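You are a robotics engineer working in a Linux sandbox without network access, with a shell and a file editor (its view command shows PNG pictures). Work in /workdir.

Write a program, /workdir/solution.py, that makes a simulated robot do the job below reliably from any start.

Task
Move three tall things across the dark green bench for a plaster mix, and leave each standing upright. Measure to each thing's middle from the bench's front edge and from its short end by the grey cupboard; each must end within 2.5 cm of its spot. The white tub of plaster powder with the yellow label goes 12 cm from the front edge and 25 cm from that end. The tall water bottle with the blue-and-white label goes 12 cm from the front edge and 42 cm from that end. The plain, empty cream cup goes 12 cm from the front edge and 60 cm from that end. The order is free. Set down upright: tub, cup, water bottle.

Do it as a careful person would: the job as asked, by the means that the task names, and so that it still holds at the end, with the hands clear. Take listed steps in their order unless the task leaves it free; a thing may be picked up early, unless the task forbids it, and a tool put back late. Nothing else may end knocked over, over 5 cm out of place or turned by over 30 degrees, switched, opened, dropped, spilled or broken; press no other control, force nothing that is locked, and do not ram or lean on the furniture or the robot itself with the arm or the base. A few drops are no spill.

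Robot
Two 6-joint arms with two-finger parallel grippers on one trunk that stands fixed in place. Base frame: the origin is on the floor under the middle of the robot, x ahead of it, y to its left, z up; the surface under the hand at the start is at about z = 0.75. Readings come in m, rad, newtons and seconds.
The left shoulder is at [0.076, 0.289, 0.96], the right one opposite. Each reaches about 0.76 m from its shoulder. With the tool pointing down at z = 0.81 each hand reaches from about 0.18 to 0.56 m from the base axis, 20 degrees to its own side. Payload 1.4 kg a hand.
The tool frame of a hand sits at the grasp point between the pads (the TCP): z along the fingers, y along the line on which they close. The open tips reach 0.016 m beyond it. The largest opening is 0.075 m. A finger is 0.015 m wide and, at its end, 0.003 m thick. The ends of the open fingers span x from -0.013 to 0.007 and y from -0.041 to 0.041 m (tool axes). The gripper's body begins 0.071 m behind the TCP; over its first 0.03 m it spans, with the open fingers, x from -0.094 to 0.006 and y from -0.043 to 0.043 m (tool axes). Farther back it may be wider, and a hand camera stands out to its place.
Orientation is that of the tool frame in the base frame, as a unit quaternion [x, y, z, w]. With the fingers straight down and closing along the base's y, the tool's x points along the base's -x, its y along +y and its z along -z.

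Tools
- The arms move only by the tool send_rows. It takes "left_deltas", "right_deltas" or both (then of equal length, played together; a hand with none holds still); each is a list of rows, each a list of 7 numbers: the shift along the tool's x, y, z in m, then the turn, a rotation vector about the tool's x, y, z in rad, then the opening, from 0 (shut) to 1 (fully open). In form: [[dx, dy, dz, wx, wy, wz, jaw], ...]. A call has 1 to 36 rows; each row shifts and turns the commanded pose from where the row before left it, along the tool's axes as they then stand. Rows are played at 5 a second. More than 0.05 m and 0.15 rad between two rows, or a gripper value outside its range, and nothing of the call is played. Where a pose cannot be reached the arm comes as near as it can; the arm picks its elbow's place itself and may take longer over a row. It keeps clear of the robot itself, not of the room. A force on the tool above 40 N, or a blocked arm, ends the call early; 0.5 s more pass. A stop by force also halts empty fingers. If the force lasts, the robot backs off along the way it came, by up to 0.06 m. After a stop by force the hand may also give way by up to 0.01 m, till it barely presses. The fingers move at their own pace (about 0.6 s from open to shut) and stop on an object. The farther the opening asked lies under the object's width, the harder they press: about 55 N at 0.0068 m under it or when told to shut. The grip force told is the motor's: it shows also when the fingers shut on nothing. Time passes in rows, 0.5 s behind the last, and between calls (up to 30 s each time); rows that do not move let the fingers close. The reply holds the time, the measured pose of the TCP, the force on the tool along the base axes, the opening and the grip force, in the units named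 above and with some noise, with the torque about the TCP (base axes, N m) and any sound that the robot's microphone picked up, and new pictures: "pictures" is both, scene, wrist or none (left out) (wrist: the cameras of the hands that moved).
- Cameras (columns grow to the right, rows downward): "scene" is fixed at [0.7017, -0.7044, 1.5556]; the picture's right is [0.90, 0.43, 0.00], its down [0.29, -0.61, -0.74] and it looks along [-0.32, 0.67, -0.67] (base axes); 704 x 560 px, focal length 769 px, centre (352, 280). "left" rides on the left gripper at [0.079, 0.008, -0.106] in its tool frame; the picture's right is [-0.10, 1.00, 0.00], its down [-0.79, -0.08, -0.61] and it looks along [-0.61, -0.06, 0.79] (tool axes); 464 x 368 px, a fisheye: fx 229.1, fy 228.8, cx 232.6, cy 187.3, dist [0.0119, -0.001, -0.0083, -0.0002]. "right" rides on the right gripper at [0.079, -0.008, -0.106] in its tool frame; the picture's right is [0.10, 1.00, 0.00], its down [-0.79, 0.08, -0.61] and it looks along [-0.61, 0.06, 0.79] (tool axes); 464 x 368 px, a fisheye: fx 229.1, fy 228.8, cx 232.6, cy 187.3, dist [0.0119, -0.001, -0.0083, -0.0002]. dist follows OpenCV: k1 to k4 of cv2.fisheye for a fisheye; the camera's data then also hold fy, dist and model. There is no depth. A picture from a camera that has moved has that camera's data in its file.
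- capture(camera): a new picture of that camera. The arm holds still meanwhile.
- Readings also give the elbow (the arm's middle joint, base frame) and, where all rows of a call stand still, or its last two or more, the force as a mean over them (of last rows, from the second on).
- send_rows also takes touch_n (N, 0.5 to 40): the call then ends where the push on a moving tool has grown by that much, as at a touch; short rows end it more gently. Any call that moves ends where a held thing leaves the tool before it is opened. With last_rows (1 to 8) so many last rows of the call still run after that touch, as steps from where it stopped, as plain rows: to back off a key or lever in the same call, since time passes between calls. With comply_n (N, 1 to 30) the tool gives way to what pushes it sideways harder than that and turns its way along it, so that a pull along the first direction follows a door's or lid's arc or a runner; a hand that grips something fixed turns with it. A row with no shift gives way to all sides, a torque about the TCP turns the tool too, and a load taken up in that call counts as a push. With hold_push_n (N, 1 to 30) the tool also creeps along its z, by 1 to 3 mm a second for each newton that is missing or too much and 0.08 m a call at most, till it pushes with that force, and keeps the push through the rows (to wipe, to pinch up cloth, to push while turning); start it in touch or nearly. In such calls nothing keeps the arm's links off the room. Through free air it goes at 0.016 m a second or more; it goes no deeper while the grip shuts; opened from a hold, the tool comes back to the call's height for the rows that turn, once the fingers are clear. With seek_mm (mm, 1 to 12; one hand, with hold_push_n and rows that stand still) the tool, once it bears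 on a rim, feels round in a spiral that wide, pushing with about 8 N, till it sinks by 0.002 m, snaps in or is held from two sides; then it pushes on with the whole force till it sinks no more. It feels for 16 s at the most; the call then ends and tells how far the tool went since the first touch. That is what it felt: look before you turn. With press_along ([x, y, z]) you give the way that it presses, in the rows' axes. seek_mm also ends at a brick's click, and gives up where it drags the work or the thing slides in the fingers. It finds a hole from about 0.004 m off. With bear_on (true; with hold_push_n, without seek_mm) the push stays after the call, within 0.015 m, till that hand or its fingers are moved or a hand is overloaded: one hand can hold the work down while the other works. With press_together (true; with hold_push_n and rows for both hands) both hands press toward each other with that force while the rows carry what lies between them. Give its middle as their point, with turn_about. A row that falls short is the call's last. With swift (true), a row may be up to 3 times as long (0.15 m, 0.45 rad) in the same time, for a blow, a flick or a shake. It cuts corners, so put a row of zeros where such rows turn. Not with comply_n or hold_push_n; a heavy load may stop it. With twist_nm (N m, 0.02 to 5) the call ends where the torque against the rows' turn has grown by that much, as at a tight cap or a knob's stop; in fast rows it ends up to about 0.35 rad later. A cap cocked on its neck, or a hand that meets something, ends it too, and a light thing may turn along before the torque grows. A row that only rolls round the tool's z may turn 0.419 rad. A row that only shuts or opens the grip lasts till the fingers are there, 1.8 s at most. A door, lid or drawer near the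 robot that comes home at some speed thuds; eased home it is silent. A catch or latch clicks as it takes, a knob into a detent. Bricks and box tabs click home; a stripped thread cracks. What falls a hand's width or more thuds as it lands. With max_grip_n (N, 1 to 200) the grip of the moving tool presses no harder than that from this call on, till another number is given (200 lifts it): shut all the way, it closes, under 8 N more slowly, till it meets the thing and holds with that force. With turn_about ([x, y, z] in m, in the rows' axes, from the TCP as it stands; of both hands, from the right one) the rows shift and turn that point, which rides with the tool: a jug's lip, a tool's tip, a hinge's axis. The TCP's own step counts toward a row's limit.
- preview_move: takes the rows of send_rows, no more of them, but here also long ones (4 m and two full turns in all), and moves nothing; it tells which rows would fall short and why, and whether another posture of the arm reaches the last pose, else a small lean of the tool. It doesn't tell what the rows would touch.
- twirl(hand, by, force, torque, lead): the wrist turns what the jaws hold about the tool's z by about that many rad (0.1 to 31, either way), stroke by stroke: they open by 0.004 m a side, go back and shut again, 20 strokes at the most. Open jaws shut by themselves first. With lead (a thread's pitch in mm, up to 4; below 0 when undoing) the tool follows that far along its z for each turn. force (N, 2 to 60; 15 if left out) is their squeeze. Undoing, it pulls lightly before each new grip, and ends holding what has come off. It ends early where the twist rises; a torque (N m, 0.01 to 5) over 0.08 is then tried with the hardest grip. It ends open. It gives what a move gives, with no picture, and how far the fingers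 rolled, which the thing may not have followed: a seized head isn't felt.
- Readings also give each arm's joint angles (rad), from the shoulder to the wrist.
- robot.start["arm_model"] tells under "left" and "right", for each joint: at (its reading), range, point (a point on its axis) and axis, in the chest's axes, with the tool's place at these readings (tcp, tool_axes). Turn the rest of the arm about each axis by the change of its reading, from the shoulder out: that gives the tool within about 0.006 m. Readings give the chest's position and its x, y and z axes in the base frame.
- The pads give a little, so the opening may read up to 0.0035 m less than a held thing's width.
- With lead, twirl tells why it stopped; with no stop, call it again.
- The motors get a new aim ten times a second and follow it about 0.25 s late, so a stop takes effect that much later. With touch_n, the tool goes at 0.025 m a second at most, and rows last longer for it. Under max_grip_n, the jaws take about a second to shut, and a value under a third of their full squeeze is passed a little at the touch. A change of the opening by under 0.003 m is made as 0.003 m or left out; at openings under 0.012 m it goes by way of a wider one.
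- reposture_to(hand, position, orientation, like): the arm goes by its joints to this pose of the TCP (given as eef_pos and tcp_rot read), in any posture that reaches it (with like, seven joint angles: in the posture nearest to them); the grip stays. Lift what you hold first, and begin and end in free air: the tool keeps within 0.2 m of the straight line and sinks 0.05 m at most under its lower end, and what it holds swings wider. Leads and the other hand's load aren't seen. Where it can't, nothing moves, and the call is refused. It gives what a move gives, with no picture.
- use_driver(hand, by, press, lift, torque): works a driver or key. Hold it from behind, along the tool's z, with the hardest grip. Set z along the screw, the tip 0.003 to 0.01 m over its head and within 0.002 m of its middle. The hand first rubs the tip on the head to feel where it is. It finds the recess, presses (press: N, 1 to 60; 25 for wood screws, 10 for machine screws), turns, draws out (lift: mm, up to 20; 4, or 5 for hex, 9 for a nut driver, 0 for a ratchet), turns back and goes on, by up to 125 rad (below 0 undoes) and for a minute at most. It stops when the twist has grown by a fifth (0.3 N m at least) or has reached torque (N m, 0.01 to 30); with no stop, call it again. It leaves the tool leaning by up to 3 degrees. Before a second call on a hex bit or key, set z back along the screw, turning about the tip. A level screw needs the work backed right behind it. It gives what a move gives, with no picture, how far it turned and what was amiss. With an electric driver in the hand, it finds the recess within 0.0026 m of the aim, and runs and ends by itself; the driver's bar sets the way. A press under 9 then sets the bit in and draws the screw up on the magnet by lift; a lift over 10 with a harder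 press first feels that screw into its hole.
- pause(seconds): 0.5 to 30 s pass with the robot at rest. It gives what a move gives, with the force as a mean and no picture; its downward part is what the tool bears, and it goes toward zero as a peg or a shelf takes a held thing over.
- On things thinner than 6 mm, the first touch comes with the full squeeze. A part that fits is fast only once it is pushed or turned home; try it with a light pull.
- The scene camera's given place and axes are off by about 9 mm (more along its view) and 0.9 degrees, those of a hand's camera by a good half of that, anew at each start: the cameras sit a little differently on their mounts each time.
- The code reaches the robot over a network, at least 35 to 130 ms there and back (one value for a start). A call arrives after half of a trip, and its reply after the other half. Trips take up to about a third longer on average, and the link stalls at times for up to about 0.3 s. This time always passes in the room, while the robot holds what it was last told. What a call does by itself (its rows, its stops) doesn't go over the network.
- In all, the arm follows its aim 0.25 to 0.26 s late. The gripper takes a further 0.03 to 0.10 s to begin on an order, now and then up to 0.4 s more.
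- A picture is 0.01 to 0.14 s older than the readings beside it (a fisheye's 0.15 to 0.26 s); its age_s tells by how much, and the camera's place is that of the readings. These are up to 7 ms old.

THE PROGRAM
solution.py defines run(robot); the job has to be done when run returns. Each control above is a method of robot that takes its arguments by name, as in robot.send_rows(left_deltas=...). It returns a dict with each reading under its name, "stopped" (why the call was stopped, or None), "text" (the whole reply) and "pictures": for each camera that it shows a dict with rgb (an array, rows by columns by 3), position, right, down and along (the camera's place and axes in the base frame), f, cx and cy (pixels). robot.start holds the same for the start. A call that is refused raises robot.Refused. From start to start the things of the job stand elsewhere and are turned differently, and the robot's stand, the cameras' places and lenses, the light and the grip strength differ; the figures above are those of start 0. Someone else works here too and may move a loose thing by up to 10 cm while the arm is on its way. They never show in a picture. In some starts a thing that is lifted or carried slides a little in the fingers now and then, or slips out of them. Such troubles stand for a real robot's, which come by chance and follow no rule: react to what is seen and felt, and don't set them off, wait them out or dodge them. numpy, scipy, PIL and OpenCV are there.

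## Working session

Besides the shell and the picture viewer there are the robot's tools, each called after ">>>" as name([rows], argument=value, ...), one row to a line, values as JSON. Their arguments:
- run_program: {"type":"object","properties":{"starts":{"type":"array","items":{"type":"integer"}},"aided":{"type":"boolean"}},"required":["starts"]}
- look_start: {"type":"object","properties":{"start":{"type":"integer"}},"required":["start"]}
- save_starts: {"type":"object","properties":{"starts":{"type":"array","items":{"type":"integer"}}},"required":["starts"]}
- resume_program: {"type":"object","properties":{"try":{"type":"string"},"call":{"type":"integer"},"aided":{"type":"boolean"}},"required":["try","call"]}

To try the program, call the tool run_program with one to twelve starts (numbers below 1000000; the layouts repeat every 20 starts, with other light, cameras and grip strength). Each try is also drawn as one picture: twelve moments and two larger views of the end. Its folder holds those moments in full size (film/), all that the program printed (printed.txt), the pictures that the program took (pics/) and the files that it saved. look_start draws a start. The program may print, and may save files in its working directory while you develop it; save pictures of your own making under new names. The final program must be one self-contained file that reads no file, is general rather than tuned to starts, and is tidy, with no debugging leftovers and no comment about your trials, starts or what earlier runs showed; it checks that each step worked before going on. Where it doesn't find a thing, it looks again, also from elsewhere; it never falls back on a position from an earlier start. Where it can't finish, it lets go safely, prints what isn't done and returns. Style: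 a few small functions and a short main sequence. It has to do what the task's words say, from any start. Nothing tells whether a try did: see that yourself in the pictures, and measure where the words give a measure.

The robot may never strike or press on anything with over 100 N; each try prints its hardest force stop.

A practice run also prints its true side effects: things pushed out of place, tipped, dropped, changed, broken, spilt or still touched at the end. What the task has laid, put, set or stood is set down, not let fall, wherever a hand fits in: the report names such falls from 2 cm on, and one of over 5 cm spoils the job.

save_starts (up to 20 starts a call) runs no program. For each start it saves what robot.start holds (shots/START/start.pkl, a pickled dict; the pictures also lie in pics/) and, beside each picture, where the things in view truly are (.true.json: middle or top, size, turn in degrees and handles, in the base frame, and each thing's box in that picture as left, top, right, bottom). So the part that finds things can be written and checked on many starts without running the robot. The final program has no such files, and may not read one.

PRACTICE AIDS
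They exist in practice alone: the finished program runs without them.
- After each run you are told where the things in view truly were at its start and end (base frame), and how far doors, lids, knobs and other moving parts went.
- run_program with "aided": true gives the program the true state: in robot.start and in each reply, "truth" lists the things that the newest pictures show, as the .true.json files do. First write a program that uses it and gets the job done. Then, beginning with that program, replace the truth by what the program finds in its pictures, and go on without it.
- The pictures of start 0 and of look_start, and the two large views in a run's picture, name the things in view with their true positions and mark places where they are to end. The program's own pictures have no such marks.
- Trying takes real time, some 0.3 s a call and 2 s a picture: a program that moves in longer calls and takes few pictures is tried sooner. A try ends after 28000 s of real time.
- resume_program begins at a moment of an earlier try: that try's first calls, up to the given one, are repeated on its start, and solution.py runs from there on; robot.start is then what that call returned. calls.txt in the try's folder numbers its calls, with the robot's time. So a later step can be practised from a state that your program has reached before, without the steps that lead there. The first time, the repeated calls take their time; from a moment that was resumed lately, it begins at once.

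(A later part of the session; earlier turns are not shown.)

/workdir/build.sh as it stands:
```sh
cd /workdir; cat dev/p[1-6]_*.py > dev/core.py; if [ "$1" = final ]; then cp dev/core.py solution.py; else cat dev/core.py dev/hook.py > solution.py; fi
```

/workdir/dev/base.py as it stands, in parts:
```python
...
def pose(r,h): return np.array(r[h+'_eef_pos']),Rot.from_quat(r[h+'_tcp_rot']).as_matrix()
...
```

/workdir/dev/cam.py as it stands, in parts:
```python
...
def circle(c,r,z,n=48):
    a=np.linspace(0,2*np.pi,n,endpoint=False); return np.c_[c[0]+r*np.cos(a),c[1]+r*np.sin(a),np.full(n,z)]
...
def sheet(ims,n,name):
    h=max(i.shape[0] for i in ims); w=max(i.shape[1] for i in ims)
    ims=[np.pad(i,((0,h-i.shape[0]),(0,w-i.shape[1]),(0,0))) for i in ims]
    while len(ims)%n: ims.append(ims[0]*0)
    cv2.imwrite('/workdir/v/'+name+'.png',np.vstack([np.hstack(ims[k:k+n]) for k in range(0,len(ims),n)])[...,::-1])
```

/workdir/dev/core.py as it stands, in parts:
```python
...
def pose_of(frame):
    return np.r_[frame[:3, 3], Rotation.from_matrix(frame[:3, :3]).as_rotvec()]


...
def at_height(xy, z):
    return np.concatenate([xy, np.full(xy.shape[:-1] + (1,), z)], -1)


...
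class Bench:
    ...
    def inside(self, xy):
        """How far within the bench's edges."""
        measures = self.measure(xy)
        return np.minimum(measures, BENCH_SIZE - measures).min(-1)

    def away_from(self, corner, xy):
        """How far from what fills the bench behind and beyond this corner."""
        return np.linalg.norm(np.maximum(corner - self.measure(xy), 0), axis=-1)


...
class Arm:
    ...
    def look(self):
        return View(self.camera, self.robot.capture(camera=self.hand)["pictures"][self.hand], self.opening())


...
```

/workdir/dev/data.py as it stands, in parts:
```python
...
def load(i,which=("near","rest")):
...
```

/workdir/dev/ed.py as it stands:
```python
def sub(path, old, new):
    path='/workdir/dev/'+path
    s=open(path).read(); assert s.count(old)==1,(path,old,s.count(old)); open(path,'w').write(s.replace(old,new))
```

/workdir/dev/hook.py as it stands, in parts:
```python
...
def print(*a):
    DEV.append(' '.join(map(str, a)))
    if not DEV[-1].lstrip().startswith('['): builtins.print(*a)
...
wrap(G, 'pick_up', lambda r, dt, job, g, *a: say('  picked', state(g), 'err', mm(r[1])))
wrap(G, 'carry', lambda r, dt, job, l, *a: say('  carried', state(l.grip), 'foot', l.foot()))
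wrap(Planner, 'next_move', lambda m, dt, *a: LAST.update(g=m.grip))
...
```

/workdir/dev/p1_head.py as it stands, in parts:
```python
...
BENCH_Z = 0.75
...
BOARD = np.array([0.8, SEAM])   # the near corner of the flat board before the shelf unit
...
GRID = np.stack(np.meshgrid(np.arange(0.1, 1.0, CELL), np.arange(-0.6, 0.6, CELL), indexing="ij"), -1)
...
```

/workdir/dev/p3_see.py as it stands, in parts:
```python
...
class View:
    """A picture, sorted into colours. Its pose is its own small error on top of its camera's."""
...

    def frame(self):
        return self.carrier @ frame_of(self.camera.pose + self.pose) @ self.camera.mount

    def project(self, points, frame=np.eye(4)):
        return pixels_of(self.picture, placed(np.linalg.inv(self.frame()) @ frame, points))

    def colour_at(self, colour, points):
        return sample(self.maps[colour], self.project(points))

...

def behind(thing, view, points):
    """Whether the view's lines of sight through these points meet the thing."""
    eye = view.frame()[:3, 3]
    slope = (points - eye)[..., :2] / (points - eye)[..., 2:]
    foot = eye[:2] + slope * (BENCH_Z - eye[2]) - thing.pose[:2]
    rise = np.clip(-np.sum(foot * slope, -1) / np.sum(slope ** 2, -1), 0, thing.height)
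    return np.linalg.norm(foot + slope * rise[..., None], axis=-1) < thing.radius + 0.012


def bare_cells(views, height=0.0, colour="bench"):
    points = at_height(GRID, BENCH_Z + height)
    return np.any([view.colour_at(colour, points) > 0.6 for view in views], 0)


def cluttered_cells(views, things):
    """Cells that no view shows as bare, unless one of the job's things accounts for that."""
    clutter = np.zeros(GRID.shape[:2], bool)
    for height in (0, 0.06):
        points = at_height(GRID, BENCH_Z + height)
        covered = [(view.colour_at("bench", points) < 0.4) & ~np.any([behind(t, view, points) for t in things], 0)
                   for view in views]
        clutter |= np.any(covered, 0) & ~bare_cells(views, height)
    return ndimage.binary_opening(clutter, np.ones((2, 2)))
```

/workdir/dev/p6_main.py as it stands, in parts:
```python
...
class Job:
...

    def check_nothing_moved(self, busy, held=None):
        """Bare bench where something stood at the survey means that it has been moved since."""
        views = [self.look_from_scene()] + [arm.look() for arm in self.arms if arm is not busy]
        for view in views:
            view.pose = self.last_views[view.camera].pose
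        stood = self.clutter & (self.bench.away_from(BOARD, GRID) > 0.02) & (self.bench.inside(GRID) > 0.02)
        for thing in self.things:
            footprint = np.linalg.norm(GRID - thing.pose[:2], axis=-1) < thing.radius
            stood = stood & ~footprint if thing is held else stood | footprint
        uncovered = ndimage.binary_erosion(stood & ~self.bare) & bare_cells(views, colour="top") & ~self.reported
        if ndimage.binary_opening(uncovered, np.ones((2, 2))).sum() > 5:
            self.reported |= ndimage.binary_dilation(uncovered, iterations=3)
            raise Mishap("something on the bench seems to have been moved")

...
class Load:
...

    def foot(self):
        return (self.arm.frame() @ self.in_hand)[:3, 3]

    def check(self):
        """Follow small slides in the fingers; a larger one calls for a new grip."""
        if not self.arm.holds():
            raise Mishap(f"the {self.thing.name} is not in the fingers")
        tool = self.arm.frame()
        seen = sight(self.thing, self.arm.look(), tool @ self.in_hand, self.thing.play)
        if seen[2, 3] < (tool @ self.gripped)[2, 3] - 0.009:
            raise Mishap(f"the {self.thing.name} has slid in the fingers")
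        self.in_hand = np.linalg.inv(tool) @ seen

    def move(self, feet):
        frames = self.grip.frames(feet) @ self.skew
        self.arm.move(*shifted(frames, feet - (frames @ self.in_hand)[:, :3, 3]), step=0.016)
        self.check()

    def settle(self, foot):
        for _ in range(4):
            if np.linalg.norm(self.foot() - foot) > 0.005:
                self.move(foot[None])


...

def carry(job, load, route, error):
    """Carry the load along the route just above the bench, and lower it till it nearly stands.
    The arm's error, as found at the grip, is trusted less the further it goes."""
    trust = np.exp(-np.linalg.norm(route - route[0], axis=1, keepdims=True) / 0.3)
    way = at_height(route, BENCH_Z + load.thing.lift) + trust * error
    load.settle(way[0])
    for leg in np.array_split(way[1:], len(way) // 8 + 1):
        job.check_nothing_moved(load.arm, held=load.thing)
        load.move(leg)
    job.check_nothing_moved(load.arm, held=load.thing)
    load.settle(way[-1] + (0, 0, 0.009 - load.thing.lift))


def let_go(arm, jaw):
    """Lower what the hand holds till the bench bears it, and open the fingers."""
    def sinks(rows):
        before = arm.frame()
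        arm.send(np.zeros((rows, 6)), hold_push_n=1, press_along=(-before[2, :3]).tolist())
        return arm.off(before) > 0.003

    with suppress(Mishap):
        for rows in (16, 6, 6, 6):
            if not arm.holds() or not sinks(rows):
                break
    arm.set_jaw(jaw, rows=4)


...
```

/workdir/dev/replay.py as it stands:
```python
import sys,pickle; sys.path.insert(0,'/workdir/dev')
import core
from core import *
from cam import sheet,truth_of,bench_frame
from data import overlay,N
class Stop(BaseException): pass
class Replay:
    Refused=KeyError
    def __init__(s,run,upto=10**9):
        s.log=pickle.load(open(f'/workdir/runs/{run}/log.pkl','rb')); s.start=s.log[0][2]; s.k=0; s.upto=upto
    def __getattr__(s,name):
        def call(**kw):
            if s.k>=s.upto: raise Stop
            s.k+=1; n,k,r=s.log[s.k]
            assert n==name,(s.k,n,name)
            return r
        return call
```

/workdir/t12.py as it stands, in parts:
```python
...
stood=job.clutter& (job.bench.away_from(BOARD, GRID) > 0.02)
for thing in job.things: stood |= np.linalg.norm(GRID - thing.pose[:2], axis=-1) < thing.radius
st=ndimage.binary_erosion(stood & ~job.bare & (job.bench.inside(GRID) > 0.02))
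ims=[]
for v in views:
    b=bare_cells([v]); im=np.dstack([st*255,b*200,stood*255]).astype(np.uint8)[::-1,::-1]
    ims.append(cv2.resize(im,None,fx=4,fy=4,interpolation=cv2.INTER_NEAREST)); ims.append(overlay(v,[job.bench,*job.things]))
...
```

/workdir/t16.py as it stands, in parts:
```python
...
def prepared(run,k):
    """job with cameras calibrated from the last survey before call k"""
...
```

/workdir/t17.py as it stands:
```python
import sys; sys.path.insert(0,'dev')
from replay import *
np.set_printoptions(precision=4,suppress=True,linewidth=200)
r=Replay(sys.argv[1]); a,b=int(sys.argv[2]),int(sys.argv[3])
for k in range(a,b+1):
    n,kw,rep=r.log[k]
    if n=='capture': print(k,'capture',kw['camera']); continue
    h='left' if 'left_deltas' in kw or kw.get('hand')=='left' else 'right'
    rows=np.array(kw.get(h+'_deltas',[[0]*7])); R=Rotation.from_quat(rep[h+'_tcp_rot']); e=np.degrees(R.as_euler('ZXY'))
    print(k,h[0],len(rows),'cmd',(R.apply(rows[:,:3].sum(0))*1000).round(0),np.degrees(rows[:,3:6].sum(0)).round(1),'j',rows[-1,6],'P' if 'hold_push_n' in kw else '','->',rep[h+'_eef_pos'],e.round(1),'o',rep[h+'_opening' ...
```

View /workdir/runs/011_start14/film.png

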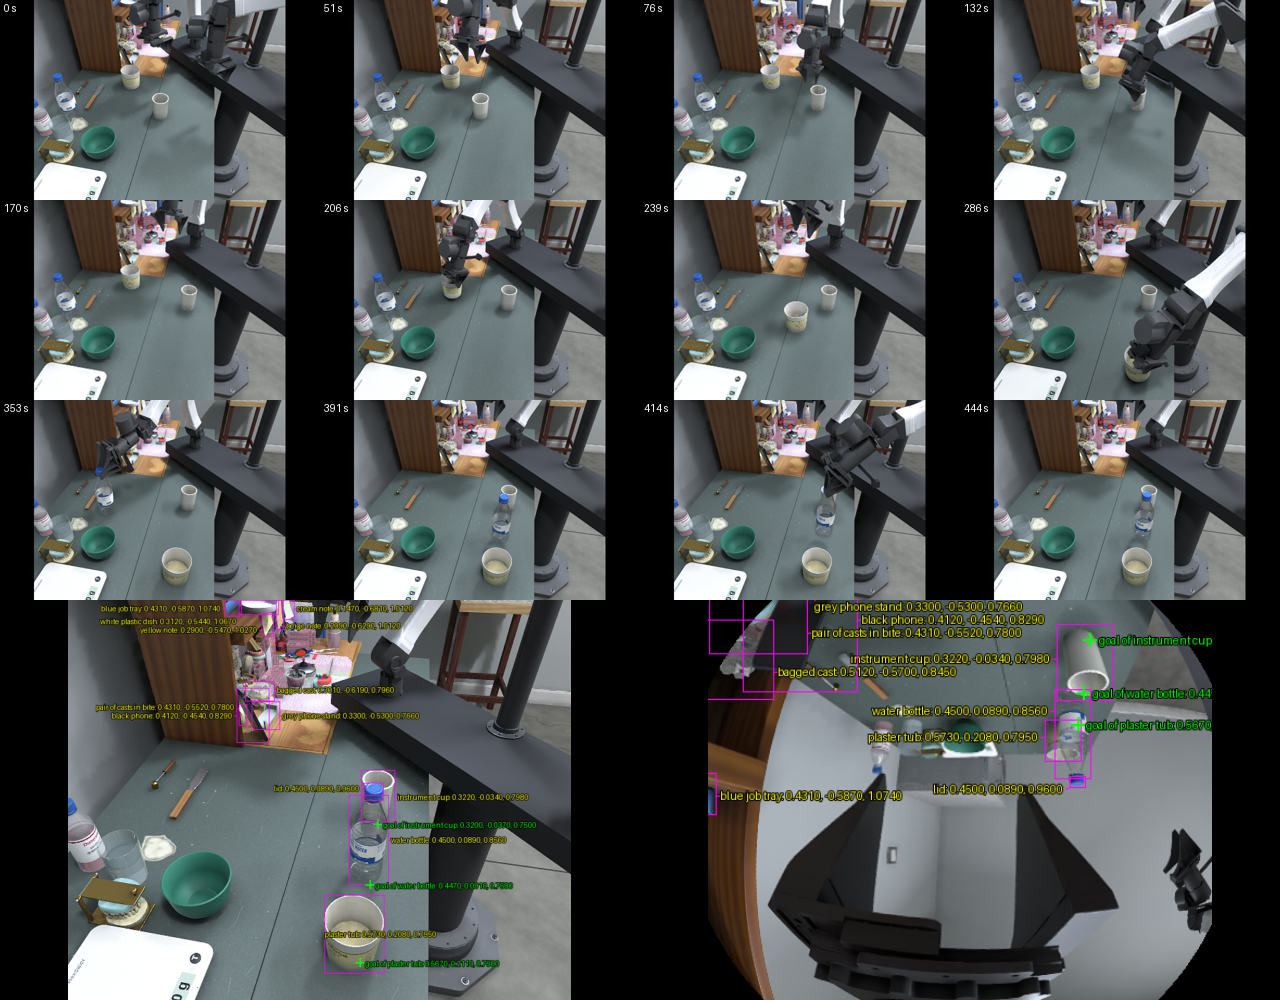

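```bash
cd /workdir; sed -n 3,14p runs/011_start12/dev.txt | cut -c1-170; python t17.py 011_start12 29 44; sed -n 6,14p runs/011_start0/dev.txt | cut -c1-170; python t17.py 011_start0 27 44
cat > t20.py <<'E'
from t16 import *
run,k=sys.argv[1],int(sys.argv[2]); name=sys.argv[3]
r,job=prepared(run,k); cams={'scene':job.scene,**{a.hand:a.camera for a in job.arms}}
views=[View(cams[r.log[j][1]['camera']],r.log[j][2]['pictures'][r.log[j][1]['camera']]) for j in (k-1,k)]
for v in views: v.pose=job.last_views[v.camera].pose
s=job; held=next(t for t in job.things if t.name==name)
stood = s.clutter & (s.bench.away_from(BOARD, GRID) > 0.02) & (s.bench.inside(GRID) > 0.02)
for thing in s.things:
    footprint = np.linalg.norm(GRID - thing.pose[:2], axis=-1) < thing.radius
    stood = stood & ~footprint if thing is held else stood | footprint
unc = ndimage.binary_erosion(stood & ~s.bare) & bare_cells(views, colour="top")
print(GRID[unc].round(2).tolist(), held.pose[:2])
m=np.dstack([stood*150+unc*105,s.bare*120,unc*255]).astype(np.uint8)[::-1,::-1]
ims=[cv2.resize(m,(704,560),interpolation=0)]
for v in [job.last_views[job.scene]]+views:
    im=v.picture['rgb'].copy()
    for p in v.project(at_height(GRID[unc],.75)): cv2.circle(im,tuple(int(x) for x in p),1,(255,0,0),-1)
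    ims.append(cv2.resize(im,(704,560)))
sheet(ims,2,'a')
E
python t17.py 011_start0 136 144 | cut -c1-60
```

```text
[22]   sight [0.5302 0.0727 0.7518] d [-1.6, -2.9, 1.8] [39] true [0.532 0.073 0.75 ] 0 open 0.041
[24]   sight [0.5297 0.0725 0.7519] d [-0.4, -0.7, 0.1] [36] true [0.532 0.073 0.75 ] 0 open 0.041
[26]   sight [0.5302 0.0735 0.7513] d [0.5, 0.1, -0.6] [38] true [0.532 0.073 0.75 ] 0 open 0.041
[31]   sight [0.5299 0.0699 0.7528] d [0.2, -5.0, 1.5] [34] true [0.533 0.07  0.75 ] 3 open 0.0074
[31]   picked tcp [0.5384 0.103  0.8298] open 0.0074 F [-5.5, 2.4, 0.2] gf 60.3 true [0.533 0.07  0.75 ] tilt 3 err [-2.0, -0.8, 1.3]
[33]   sight [0.5209 0.0767 0.7576] d [-0.3, -0.1, -0.3] [34] true [0.525 0.075 0.753] 3 open 0.0074
[35]   sight [0.5284 0.0763 0.7693] d [-0.2, 0.2, 0.8] [35] true [0.531 0.075 0.765] 2 open 0.0073
[39]   sight [0.4303 0.0065 0.7581] d [-3.0, 3.2, -17.0] [47] true [0.434 0.007 0.754] 1 open 0.0056
Starting over: the cup has slid in the fingers.
[42]   opened tcp [0.454  0.0292 0.8473] open 0.0416 F [3.6, -1.5, 1.1] gf 0.0 true [0.436 0.006 0.75 ] tilt 0
[58] survey 8.2s bench [0.6568 0.4771] -135.2 [('tub', [670.8, 457.2], [-2.4, 0.9]), ('bottle', [416.0, 440.8], [-1.3, 0.1]), ('cup', [487.9, 174.9], [-1.8, 3.0])]
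[58] plan 12.5s cup right tilt 20.0 swing 0.0 side -1 cost 0.21 [0.4342 0.009 ] [ 0.316  -0.0311] 6
29 l 3 cmd [ 2. -1.  3.] [ 0.  -0.5 -0. ] j 0.55  -> [0.5414, 0.0975, 0.831] [-26.4  -1.4 159.2] o 0.041 F [-4.4, 1.5, 0.2] 52.2 
30 l 5 cmd [0. 0. 0.] [0. 0. 0.] j 0.0  -> [0.5416, 0.0977, 0.8311] [-26.3  -1.3 159.2] o 0.0074 F [-5.5, 2.4, 0.2] 54.1 
31 capture left
32 l 4 cmd [ 1.  5. 21.] [-0. -0.  0.] j 0.0  -> [0.5356, 0.1035, 0.8362] [-26.3  -1.5 161.3] o 0.0074 F [-3.6, 0.7, -3.4] 55.7 
33 capture left
34 l 4 cmd [ 6. -1. 16.] [-0.1 -2.1  0.1] j 0.0  -> [0.5409, 0.1035, 0.8473] [-26.1  -1.1 159.6] o 0.0073 F [4.7, -2.4, -2.9] 57.3 
35 capture left
36 capture scene
37 capture right
38 l 12 cmd [-102.  -66.    2.] [ 5.1 -0.1 12.8] j 0.0  -> [0.4507, 0.0271, 0.8532] [-39.6  -0.7 158.9] o 0.0056 F [4.5, -2.7, -1.6] 60.8 
39 capture left
40 l 16 cmd [0. 0. 0.] [0. 0. 0.] j 0.0 P -> [0.4518, 0.026, 0.8479] [-39.5  -0.6 158.1] o 0.0056 F [3.4, -1.6, 1.7] 64.8 
41 l 6 cmd [0. 0. 0.] [0. 0. 0.] j 0.0 P -> [0.4517, 0.0261, 0.8478] [-39.5  -0.6 157.8] o 0.0056 F [1.9, -1.3, 1.7] 66.6 
42 l 4 cmd [0. 0. 0.] [0. 0. 0.] j 0.55  -> [0.4559, 0.0233, 0.8488] [-39.7  -0.4 156.7] o 0.0416 F [3.6, -1.5, 1.1] 68.2 
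43 l 7 cmd [ 1. -1. 70.] [-0. -0.  0.] j 0.55  -> [0.4547, 0.0241, 0.9073] [-39.7  -0.5 157.6] o 0.0416 F [-0.2, 0.4, -3.0] 70.2 
44 l 6 cmd [ -1.   1. 110.] [-0.1 -0.9  0.1] j 0.55  -> [0.4551, 0.0241, 1.0301] [-39.7  -0.5 155.5] o 0.0416 F [-5.2, 4.1, -4.0] 72.0 
[28]   sight [0.3159 0.0505 0.7532] d [-0.4, 1.5, 1.4] [40] true [0.316 0.051 0.749] 3 open 0.0082
[28]   picked tcp [0.3386 0.0262 0.8275] open 0.0082 F [1.1, 0.3, 2.6] gf 54.3 true [0.316 0.051 0.749] tilt 3 err [2.0, -5.2, 1.8]
[30]   sight [0.3073 0.0396 0.7551] d [-0.2, -0.0, 0.1] [41] true [0.308 0.042 0.749] 4 open 0.0082
[32]   sight [0.3155 0.0471 0.7746] d [-0.3, -0.0, 0.1] [40] true [0.316 0.048 0.769] 3 open 0.0082
[36]   sight [ 0.3528 -0.0512  0.7749] d [-0.1, -0.0, 0.1] [39] true [ 0.354 -0.051  0.771] 3 open 0.0082
[40]   sight [ 0.356  -0.1421  0.7526] d [1.1, -0.2, -24.0] [47] true [ 0.356 -0.142  0.749] 3 open 0.0054
Starting over: the cup has slid in the fingers.
[42]   opened tcp [ 0.366  -0.1767  0.8492] open 0.0411 F [3.7, 1.8, 1.3] gf 0.0 true [ 0.357 -0.14   0.75 ] tilt 0
[58] survey 7.9s bench [0.2283 0.4521] -90.0 [('tub', [682.8, 303.1], [-0.1, 0.6]), ('bottle', [461.9, 448.0], [1.6, -0.4]), ('cup', [590.8, 127.6], [-0.7, 1.4])]
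27 r 5 cmd [0. 0. 0.] [0. 0. 0.] j 0.0  -> [0.3416, 0.0279, 0.8252] [ 56.5  -0.1 161.4] o 0.0082 F [1.1, 0.3, 2.6] 56.0 
28 capture right
29 r 4 cmd [ 1. -1. 21.] [0. 0. 0.] j 0.0  -> [0.3354, 0.0195, 0.8269] [ 56.4   0.3 164. ] o 0.0082 F [-0.4, 0.0, -4.9] 57.6 
30 capture right
31 r 4 cmd [ 6.  7. 19.] [ 0.4 -2.7 -0.2] j 0.0  -> [0.3419, 0.0251, 0.8464] [ 56.7  -0.2 161.7] o 0.0082 F [-0.4, 0.2, -3.8] 59.1 
32 capture right
33 capture scene
34 capture left
35 r 12 cmd [  17. -111.   -2.] [ 4.2 -0.3 13. ] j 0.0  -> [0.373, -0.0794, 0.8465] [ 43.    0.  161.2] o 0.0082 F [3.7, 3.0, -2.2] 62.5 
36 capture right
37 capture scene
38 capture left
39 r 12 cmd [ -23. -100.   -5.] [ 4.2  0.2 12.2] j 0.0  -> [0.3677, -0.1759, 0.8474] [ 30.1   1.2 160. ] o 0.0054 F [3.5, 2.3, -1.4] 65.8 
40 capture right
41 r 16 cmd [0. 0. 0.] [0. 0. 0.] j 0.0 P -> [0.3679, -0.1764, 0.8472] [ 30.1   1.2 160. ] o 0.0054 F [4.6, 3.2, 2.9] 69.8 
42 r 4 cmd [0. 0. 0.] [0. 0. 0.] j 0.55  -> [0.3695, -0.1764, 0.847] [ 29.9   1.3 159.6] o 0.0411 F [3.7, 1.8, 1.3] 71.3 
43 r 7 cmd [ 1.  0. 70.] [-0. -0.  0.] j 0.55  -> [0.3658, -0.1783, 0.9088] [ 30.    1.3 160.2] o 0.0411 F [-1.3, 1.3, -1.5] 73.3 
44 r 6 cmd [  1.   1. 106.] [ 0.  -0.6  0.1] j 0.55  -> [0.3704, -0.1774, 1.0201] [ 29.9   1.  158.6] o 0.0411 F [-2.8, -0.1, -3.0] 75.0 
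136 capture scene
137 capture right
138 l 13 cmd [-114.    6.   -7.] [ 4.7 -0.1  2. ] j 0.0  -> 
139 capture left
140 capture scene
141 capture right
142 l 16 cmd [0. 0. 0.] [0. 0. 0.] j 0.0 P -> [0.5563, -0.01
143 l 6 cmd [0. 0. 0.] [0. 0. 0.] j 0.0 P -> [0.5579, -0.019
144 l 4 cmd [0. 0. 0.] [0. 0. 0.] j 1.0  -> [0.5583, -0.0194
```

```bash
cd /workdir; python t20.py 011_start0 141 bottle
```

```text
[[0.55, 0.17], [0.55, 0.18], [0.55, 0.19], [0.56, 0.16], [0.56, 0.17], [0.56, 0.18], [0.66, 0.21], [0.66, 0.24], [0.67, 0.22], [0.67, 0.23], [0.67, 0.24], [0.68, 0.21], [0.68, 0.22], [0.68, 0.23], [0.68, 0.25], [0.68, 0.26]] [ 0.6776 -0.0096]
```

View /workdir/v/a.png

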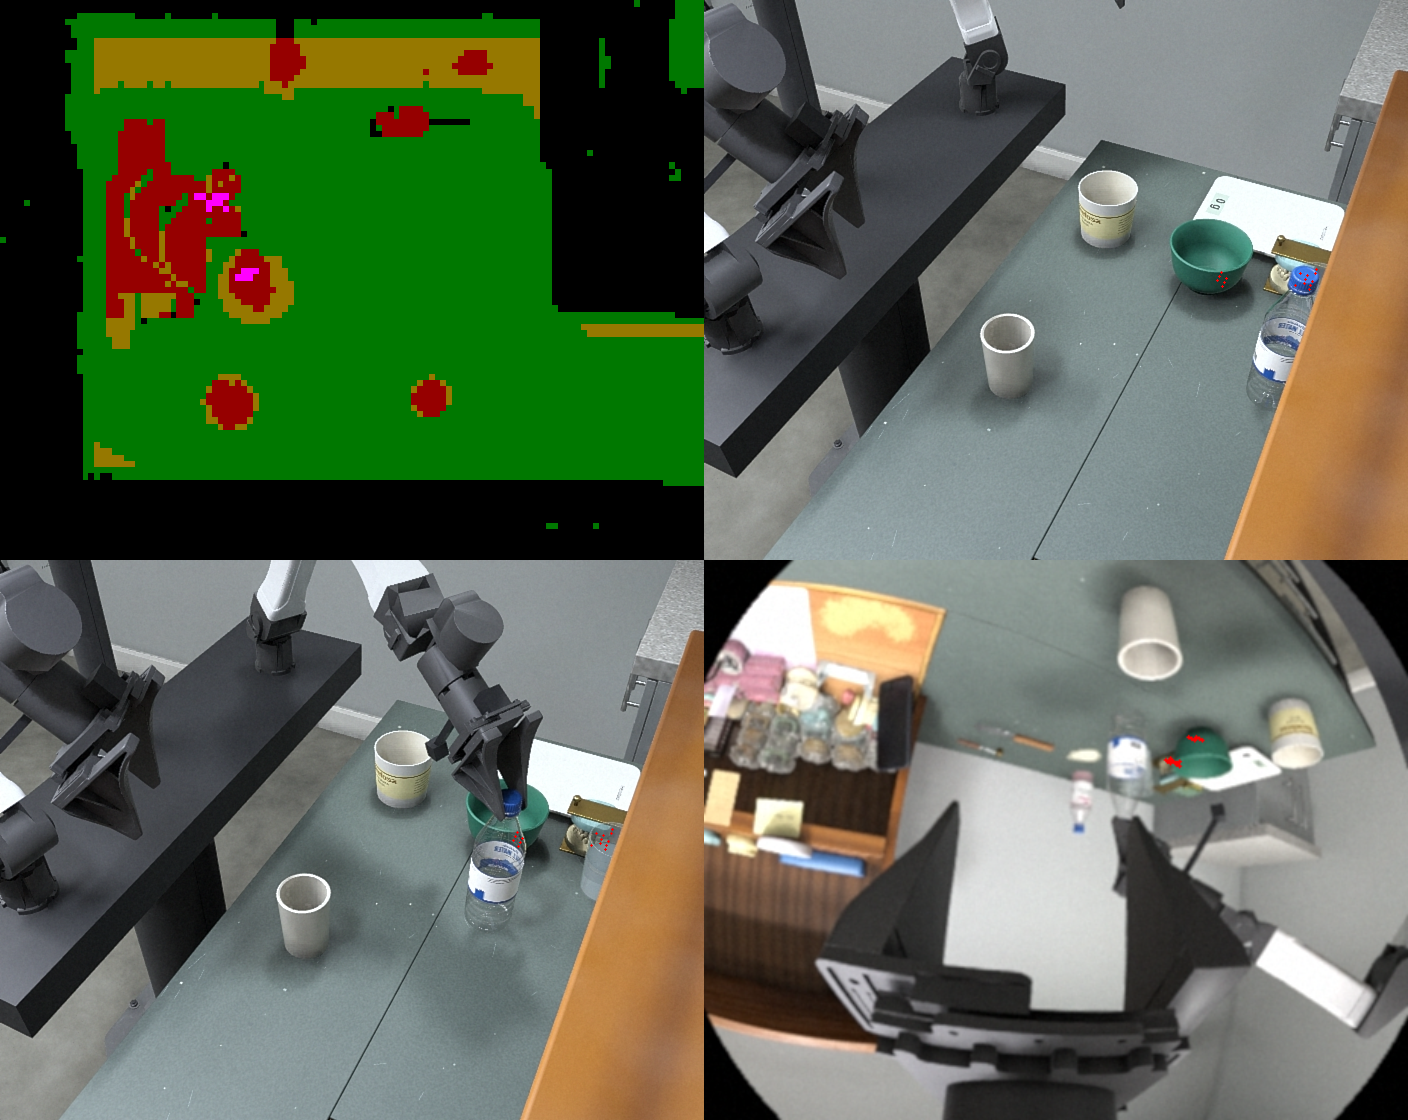

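```bash
cd /workdir; python t17.py 011_start14 208 256 | grep -v capture; grep -A22 "^\[208\] plan" runs/011_start14/dev.txt | cut -c1-150
```

```text
209 r 17 cmd [461. -67. 134.] [ 17.6 -31.8  12.4] j 1.0  -> [0.7535, -0.2574, 1.071] [  0.7   1.6 103.4] o 0.0748 F [-11.3, -1.0, -3.1] 326.6 
212 r 5 cmd [ 25.  -1. -46.] [ 0.6 -0.1  0.1] j 1.0  -> [0.7783, -0.2578, 1.0249] [ -0.1   1.7 103.3] o 0.0748 F [-16.8, -1.2, -2.5] 328.3 
214 r 4 cmd [ -7.   9. -18.] [-1.  -0.  -0.4] j 1.0  -> [0.7733, -0.2499, 0.9833] [  0.6   1.6 105.7] o 0.0748 F [10.5, 0.1, 0.2] 329.8 
215 r 4 cmd [-2.  1. 23.] [-0.3 -2.4 -0.1] j 1.0  -> [0.7722, -0.2489, 1.0125] [  1.    1.6 102.6] o 0.0748 F [7.9, -0.5, -0.4] 331.2 
216 r 3 cmd [-0.  0. -6.] [0.1 0.7 0. ] j 1.0  -> [0.7721, -0.2482, 1.0116] [  0.8   1.6 102.7] o 0.0748 F [7.9, -0.2, 0.7] 332.3 
217 r 3 cmd [-0. -1. -5.] [-0.1  0.6 -0. ] j 1.0  -> [0.7713, -0.2485, 1.0082] [  1.    1.6 103.1] o 0.0748 F [-0.4, -0.1, 0.2] 333.5 
219 r 6 cmd [  2.  -1. -42.] [0.1 0.2 0. ] j 1.0  -> [0.7719, -0.2489, 0.9818] [  1.    1.7 102.2] o 0.0748 F [2.3, -1.2, 2.4] 335.4 
220 r 4 cmd [  0.  -1. -15.] [ 0.2  1.1 -0. ] j 1.0  -> [0.7717, -0.2489, 0.9685] [  1.    1.6 103.1] o 0.0748 F [-4.0, -1.2, 0.7] 336.7 
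222 r 3 cmd [-2. -2. -5.] [0.2 0.2 0. ] j 1.0  -> [0.7704, -0.2499, 0.9594] [  0.8   1.6 103.6] o 0.0748 F [0.5, 1.2, 1.2] 338.0 
223 r 3 cmd [-0. -1.  4.] [ 0.  -0.3  0. ] j 1.0  -> [0.7705, -0.2503, 0.9595] [  1.    1.6 103.6] o 0.0748 F [2.2, -0.1, 1.4] 339.2 
224 r 3 cmd [-0. -0.  4.] [ 0.2 -0.3  0. ] j 1.0  -> [0.7706, -0.2505, 0.9595] [  0.6   1.5 103.5] o 0.0748 F [3.3, 0.7, 0.2] 340.3 
225 r 3 cmd [-0. -0.  4.] [-0.2 -0.2  0.1] j 1.0  -> [0.7705, -0.2509, 0.9595] [  0.5   1.5 103.6] o 0.0748 F [1.7, -0.1, -0.6] 341.5 
226 r 3 cmd [-0.  0.  4.] [-0.3 -0.3 -0. ] j 1.0  -> [0.7702, -0.2504, 0.9581] [  1.    1.6 103.5] o 0.0748 F [4.7, 1.2, -0.9] 342.6 
227 r 3 cmd [ 0. -0.  5.] [ 0.2 -0.2  0. ] j 1.0  -> [0.7693, -0.251, 0.9566] [  0.9   1.6 104. ] o 0.0748 F [4.5, 0.1, -1.7] 343.8 
228 r 5 cmd [0. 0. 0.] [0. 0. 0.] j 0.0  -> [0.7693, -0.2509, 0.9567] [  0.9   1.6 104. ] o 0.0299 F [7.4, 1.0, -0.7] 345.6 
230 r 4 cmd [ 1.  0. 23.] [-0.  0.  0.] j 0.0  -> [0.7668, -0.2511, 0.9696] [  0.9   1.4 105.4] o 0.0299 F [-0.3, -0.1, -4.0] 347.1 
232 r 3 cmd [ 2.  0. 10.] [-0.  -1.4  0.1] j 0.0  -> [0.7688, -0.2511, 0.9794] [  0.9   1.6 104.5] o 0.0299 F [-1.7, -0.6, -2.1] 348.4 
236 r 16 cmd [-142.   73.   -5.] [-9.1 -0.2 -2.3] j 0.0  -> [0.6351, -0.1669, 0.9789] [  9.8   1.3 103.5] o 0.0299 F [5.4, 1.0, -1.5] 352.5 
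240 r 16 cmd [-120.  118.   -7.] [-16.6   1.   -3.9] j 0.0  -> [0.5317, -0.028, 0.9819] [ 26.9   0.9 102.7] o 0.0299 F [-3.2, -2.8, -0.3] 356.6 
244 r 14 cmd [-109.  106.   -9.] [-15.6   1.7  -3.2] j 0.0  -> [0.4412, 0.0914, 0.9667] [ 42.7   1.4 105.1] o 0.0299 F [-1.8, -1.5, -1.4] 360.2 
248 r 3 cmd [-1.  1. -9.] [-0.1 -1.   0.1] j 0.0  -> [0.4435, 0.0943, 0.973] [ 43.    1.6 102.7] o 0.0299 F [0.9, 0.1, 2.5] 361.6 
250 r 3 cmd [ -3.  -2. -15.] [0.1 1.3 0. ] j 0.0  -> [0.4416, 0.093, 0.9581] [ 42.9   1.6 103.3] o 0.0299 F [0.7, -0.5, 2.9] 362.9 
252 r 16 cmd [0. 0. 0.] [0. 0. 0.] j 0.0 P -> [0.4442, 0.0973, 0.9578] [ 42.8   1.6 101. ] o 0.0299 F [0.3, -0.9, 4.4] 366.8 
253 r 6 cmd [0. 0. 0.] [0. 0. 0.] j 0.0 P -> [0.4442, 0.0975, 0.9577] [ 42.8   1.7 100.9] o 0.0299 F [0.2, 0.0, 4.6] 368.5 
254 r 4 cmd [0. 0. 0.] [0. 0. 0.] j 1.0  -> [0.4438, 0.0976, 0.9531] [ 43.    1.7 101.4] o 0.0744 F [0.8, 0.5, 2.3] 370.1 
255 r 7 cmd [ 2.  3. 70.] [-0. -0. -0.] j 1.0  -> [0.4416, 0.0954, 0.9982] [ 43.    1.5 104.4] o 0.0744 F [0.6, -0.9, -2.3] 372.0 
256 r 5 cmd [ 0.  0. 80.] [-0.1 -3.   0.2] j 1.0  -> [0.4425, 0.1003, 1.079] [ 43.1   1.5 101.4] o 0.0744 F [1.1, 0.0, -1.0] 373.6 
[208] plan 2.6s bottle right tilt 75.0 swing 0.0 side 0 cost 19.53 [ 0.7799 -0.2601] [0.445  0.0912] 21
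[213]   sight [ 0.7722 -0.2494  0.7616] d [-7.7, 10.7, 11.6] [48] true [ 0.776 -0.258  0.75 ] 0 open 0.0748
[218]   sight [ 0.7764 -0.2505  0.7617] d [3.1, 0.5, 0.1] [48] true [ 0.776 -0.258  0.75 ] 0 open 0.0748
[221]   sight [ 0.7709 -0.2523  0.7584] d [-2.6, -0.7, -3.3] [36] true [ 0.776 -0.258  0.75 ] 0 open 0.0748
[229]   sight [ 0.7716 -0.2528  0.7604] d [0.0, 0.0, 2.0] [9] true [ 0.776 -0.257  0.75 ] 1 open 0.0299
[229]   picked tcp [ 0.7706 -0.253   0.9548] open 0.0299 F [7.4, 1.0, -0.7] gf 52.1 true [ 0.776 -0.257  0.75 ] tilt 1 err [-8.3, 7.3, 8.4]
[231]   sight [ 0.7644 -0.2536  0.7732] d [0.0, 0.0, -0.1] [9] true [ 0.771 -0.257  0.761] 2 open 0.0299
[233]   sight [ 0.7694 -0.253   0.7831] d [0.0, 0.0, 0.1] [9] true [ 0.774 -0.257  0.772] 1 open 0.0299
[237]   sight [ 0.6396 -0.169   0.7821] d [0.0, 0.0, -0.6] [8] true [ 0.643 -0.175  0.772] 1 open 0.0299
[241]   sight [ 0.5397 -0.0289  0.7851] d [0.0, 0.0, -0.1] [9] true [ 0.543 -0.036  0.774] 2 open 0.0299
[245]   sight [0.4419 0.0888 0.7699] d [0.0, 0.0, 0.1] [9] true [0.451 0.082 0.757] 2 open 0.0299
[249]   sight [0.4497 0.0976 0.776 ] d [0.0, 0.0, -0.3] [10] true [0.456 0.087 0.764] 2 open 0.0299
[251]   sight [0.4466 0.0948 0.7612] d [0.0, 0.0, 0.2] [10] true [0.453 0.085 0.749] 2 open 0.0299
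[251]   carried tcp [0.444  0.0923 0.9563] open 0.0299 F [0.7, -0.5, 2.9] gf 52.2 true [0.453 0.085 0.749] tilt 2 foot [0.4466 0.0948 0.7612]
[254]   opened tcp [0.4462 0.097  0.9513] open 0.0744 F [0.8, 0.5, 2.3] gf 0.0 true [0.465 0.094 0.75 ] tilt 0
[270] survey 5.5s bench [0.658  0.4744] -135.0 [('tub', [245.8, 129.8], [3.2, 0.7]), ('bottle', [403.2, 134.3], [3.1, 1.2]), ('cup', [594.3, 122.7], [
[270] plan 0.6s bottle left tilt 45.0 swing 0.0 side 0 cost 0.2 [0.4681 0.0942] [0.4461 0.0924] 2
[275]   sight [0.461  0.0931 0.7546] d [-7.1, -1.1, 4.6] [53] true [0.465 0.093 0.75 ] 0 open 0.075
[279]   sight [0.4624 0.0921 0.7536] d [-0.6, -0.6, -1.0] [53] true [0.465 0.093 0.75 ] 0 open 0.075
[282]   sight [0.4622 0.0925 0.7523] d [-2.4, -0.2, -1.3] [51] true [0.465 0.093 0.75 ] 0 open 0.075
[284]   sight [0.4654 0.0944 0.753 ] d [0.0, 0.0, 0.7] [16] true [0.465 0.092 0.75 ] 1 open 0.03
[284]   picked tcp [0.4636 0.0917 0.953 ] open 0.03 F [1.1, -0.9, 1.3] gf 51.6 true [0.465 0.092 0.75 ] tilt 1 err [-2.7, 0.1, 2.3]
[286]   sight [0.4557 0.1002 0.7632] d [0.0, 0.0, -0.4] [17] true [0.458 0.096 0.758] 2 open 0.03
```

```bash
cd /workdir; PYTHONPATH=dev python - <<'E'
from ed import sub
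sub('p3_see.py','''def behind(thing, view, points):
    """Whether the view's lines of sight through these points meet the thing."""
    eye = view.frame()[:3, 3]
    slope = (points - eye)[..., :2] / (points - eye)[..., 2:]
    foot = eye[:2] + slope * (BENCH_Z - eye[2]) - thing.pose[:2]
    rise = np.clip(-np.sum(foot * slope, -1) / np.sum(slope ** 2, -1), 0, thing.height)
    return np.linalg.norm(foot + slope * rise[..., None], axis=-1) < thing.radius + 0.012


def bare_cells(views, height=0.0, colour="bench"):
    points = at_height(GRID, BENCH_Z + height)
    return np.any([view.colour_at(colour, points) > 0.6 for view in views], 0)
''','''def behind(things, view, points):
    """Whether the view's lines of sight through these points meet one of the things."""
    eye, met = view.frame()[:3, 3], np.zeros(points.shape[:-1], bool)
    slope = (points - eye)[..., :2] / (points - eye)[..., 2:]
    for thing in things:
        foot = eye[:2] + slope * (thing.pose[2] - eye[2]) - thing.pose[:2]
        rise = np.clip(-np.sum(foot * slope, -1) / np.sum(slope ** 2, -1), 0, thing.height)
        met |= np.linalg.norm(foot + slope * rise[..., None], axis=-1) < thing.radius + 0.012
    return met


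def bare_cells(views, height=0.0, colour="bench", but_behind=()):
    points = at_height(GRID, BENCH_Z + height)
    return np.any([(view.colour_at(colour, points) > 0.6) & ~behind(but_behind, view, points) for view in views], 0)
''')
sub('p3_see.py','''        covered = [(view.colour_at("bench", points) < 0.4) & ~np.any([behind(t, view, points) for t in things], 0)
                   for view in views]
''','''        covered = [(view.colour_at("bench", points) < 0.4) & ~behind(things, view, points) for view in views]
''')
sub('p6_main.py','''    def check_nothing_moved(self, busy, held=None):''','''    def check_nothing_moved(self, busy, load=None):''')
sub('p6_main.py','''            footprint = np.linalg.norm(GRID - thing.pose[:2], axis=-1) < thing.radius
            stood = stood & ~footprint if thing is held else stood | footprint
        uncovered = ndimage.binary_erosion(stood & ~self.bare) & bare_cells(views, colour="top") & ~self.reported
''','''            stood |= np.linalg.norm(GRID - thing.pose[:2], axis=-1) < thing.radius
        carried = [load.thing, replace(load.thing, pose=pose_of(load.frame()))] if load else []
        bare = bare_cells(views, colour="top", but_behind=carried)
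        uncovered = ndimage.binary_erosion(stood & ~self.bare) & bare & ~self.reported
''')
sub('p6_main.py','''    def foot(self):
        return (self.arm.frame() @ self.in_hand)[:3, 3]
''','''    def frame(self):
        return self.arm.frame() @ self.in_hand
''')
sub('p6_main.py','''self.arm.look(), tool @ self.in_hand, self.thing.play)''','''self.arm.look(), self.frame(), self.thing.play)''')
sub('p6_main.py','''np.linalg.norm(self.foot() - foot)''','''np.linalg.norm(self.frame()[:3, 3] - foot)''')
s=open('dev/p6_main.py').read()
s=s[:s.index('def carry(')]+'''def carry(job, load, route, error):
    """Carry the load along the route just above the bench, and lower it till it nearly stands.
    The arm's error, as found at the grip, holds all along in height; sideways it fades with distance."""
    trust = np.exp(-np.linalg.norm(route - route[0], axis=1, keepdims=True) / 0.3)
    way = at_height(route + trust * error[:2], BENCH_Z + error[2] + load.thing.lift)
    load.settle(way[0])
    for leg in np.array_split(way[1:], len(way) // 8 + 1):
        job.check_nothing_moved(load.arm, load)
        load.move(leg)
    job.check_nothing_moved(load.arm, load)
    outward = route[-1] - load.arm.base
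    give = 0.008 * load.grip.tilt * outward / np.linalg.norm(outward)  # of the wrist, as the bench takes the weight
    load.settle(way[-1] - np.r_[give, load.thing.lift - 0.009])


'''+s[s.index('def let_go('):]
open('dev/p6_main.py','w').write(s)
sub('hook.py',"l.foot()","l.frame()[:3,3]")
E
sh build.sh; python -c "import solution"
cat > score.py <<'E'
# true misses from the last truth seen in aided logs, plus the program's own estimate
import sys,pickle,glob,re,numpy as np
N={'tub':('plaster tub',.25),'bottle':('water bottle',.42),'cup':('instrument cup',.6)}
for d in sorted(sum((glob.glob(f'runs/{a}_*') for a in sys.argv[1:]),[])):
    T={}
    for n,kw,r in pickle.load(open(d+'/log.pkl','rb')):
        for t in r.get('truth') or []: T[t['name']]=t
    b=T['workbench']; yaw=np.radians(b['turn'] if 'turn' in b else b['yaw']); u=np.array([np.cos(yaw),np.sin(yaw)]); v=np.array([-u[1],u[0]])
    c=np.array((b.get('centre') or b['top'])[:2])-.74*u-.365*v
    last=[l for l in open(d+'/dev.txt') if 'survey' in l][-1]; out=[]
    for k,(nm,s) in N.items():
        p=np.array(T[nm]['centre'][:2])-c; m=np.array([p@u,p@v])*1000
        e=np.array(eval(re.search(f"'{k}', (\\[.*?\\])",last)[1]))
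        out.append(f"{k} {np.linalg.norm(m-(s*1000,120)):4.1f} {(m-(s*1000,120)).round().astype(int)} est-true {(e-m).round().astype(int)}")
    print(d[5:],sum('plan' in l for l in open(d+'/dev.txt')),'moves',*out,sep=' | ')
E
python - <<'E'
import pickle
l=pickle.load(open('/workdir/runs/011_start0/log.pkl','rb'))
print([t for t in l[0][2]['truth'] if t['name']=='workbench'])
E
python score.py 011
```

```text
[{'name': 'workbench', 'top': [0.595, -0.29, 0.75], 'size': [1.48, 0.73], 'yaw': -90.0}]
011_start0 | 4 | moves | tub  2.2 [-1 -2] est-true [-2  1] | bottle 10.0 [-10   1] est-true [-1  2] | cup 12.2 [-10   7] est-true [0 0]
011_start11 | 4 | moves | tub 11.7 [ 4 11] est-true [0 2] | bottle  2.8 [-2  2] est-true [0 1] | cup  2.2 [-2 -1] est-true [1 1]
011_start12 | 5 | moves | tub  7.9 [-6  5] est-true [-1  1] | bottle  9.0 [-6  7] est-true [-1  1] | cup  1.8 [0 2] est-true [-1  1]
011_start14 | 6 | moves | tub  8.6 [-3  8] est-true [-1  2] | bottle  5.6 [-2  5] est-true [-2  0] | cup  4.6 [-4  2] est-true [-2  1]
011_start2 | 4 | moves | tub 10.3 [-5  9] est-true [0 1] | bottle  3.6 [-3  2] est-true [-1  1] | cup  3.2 [-3  1] est-true [1 0]
```

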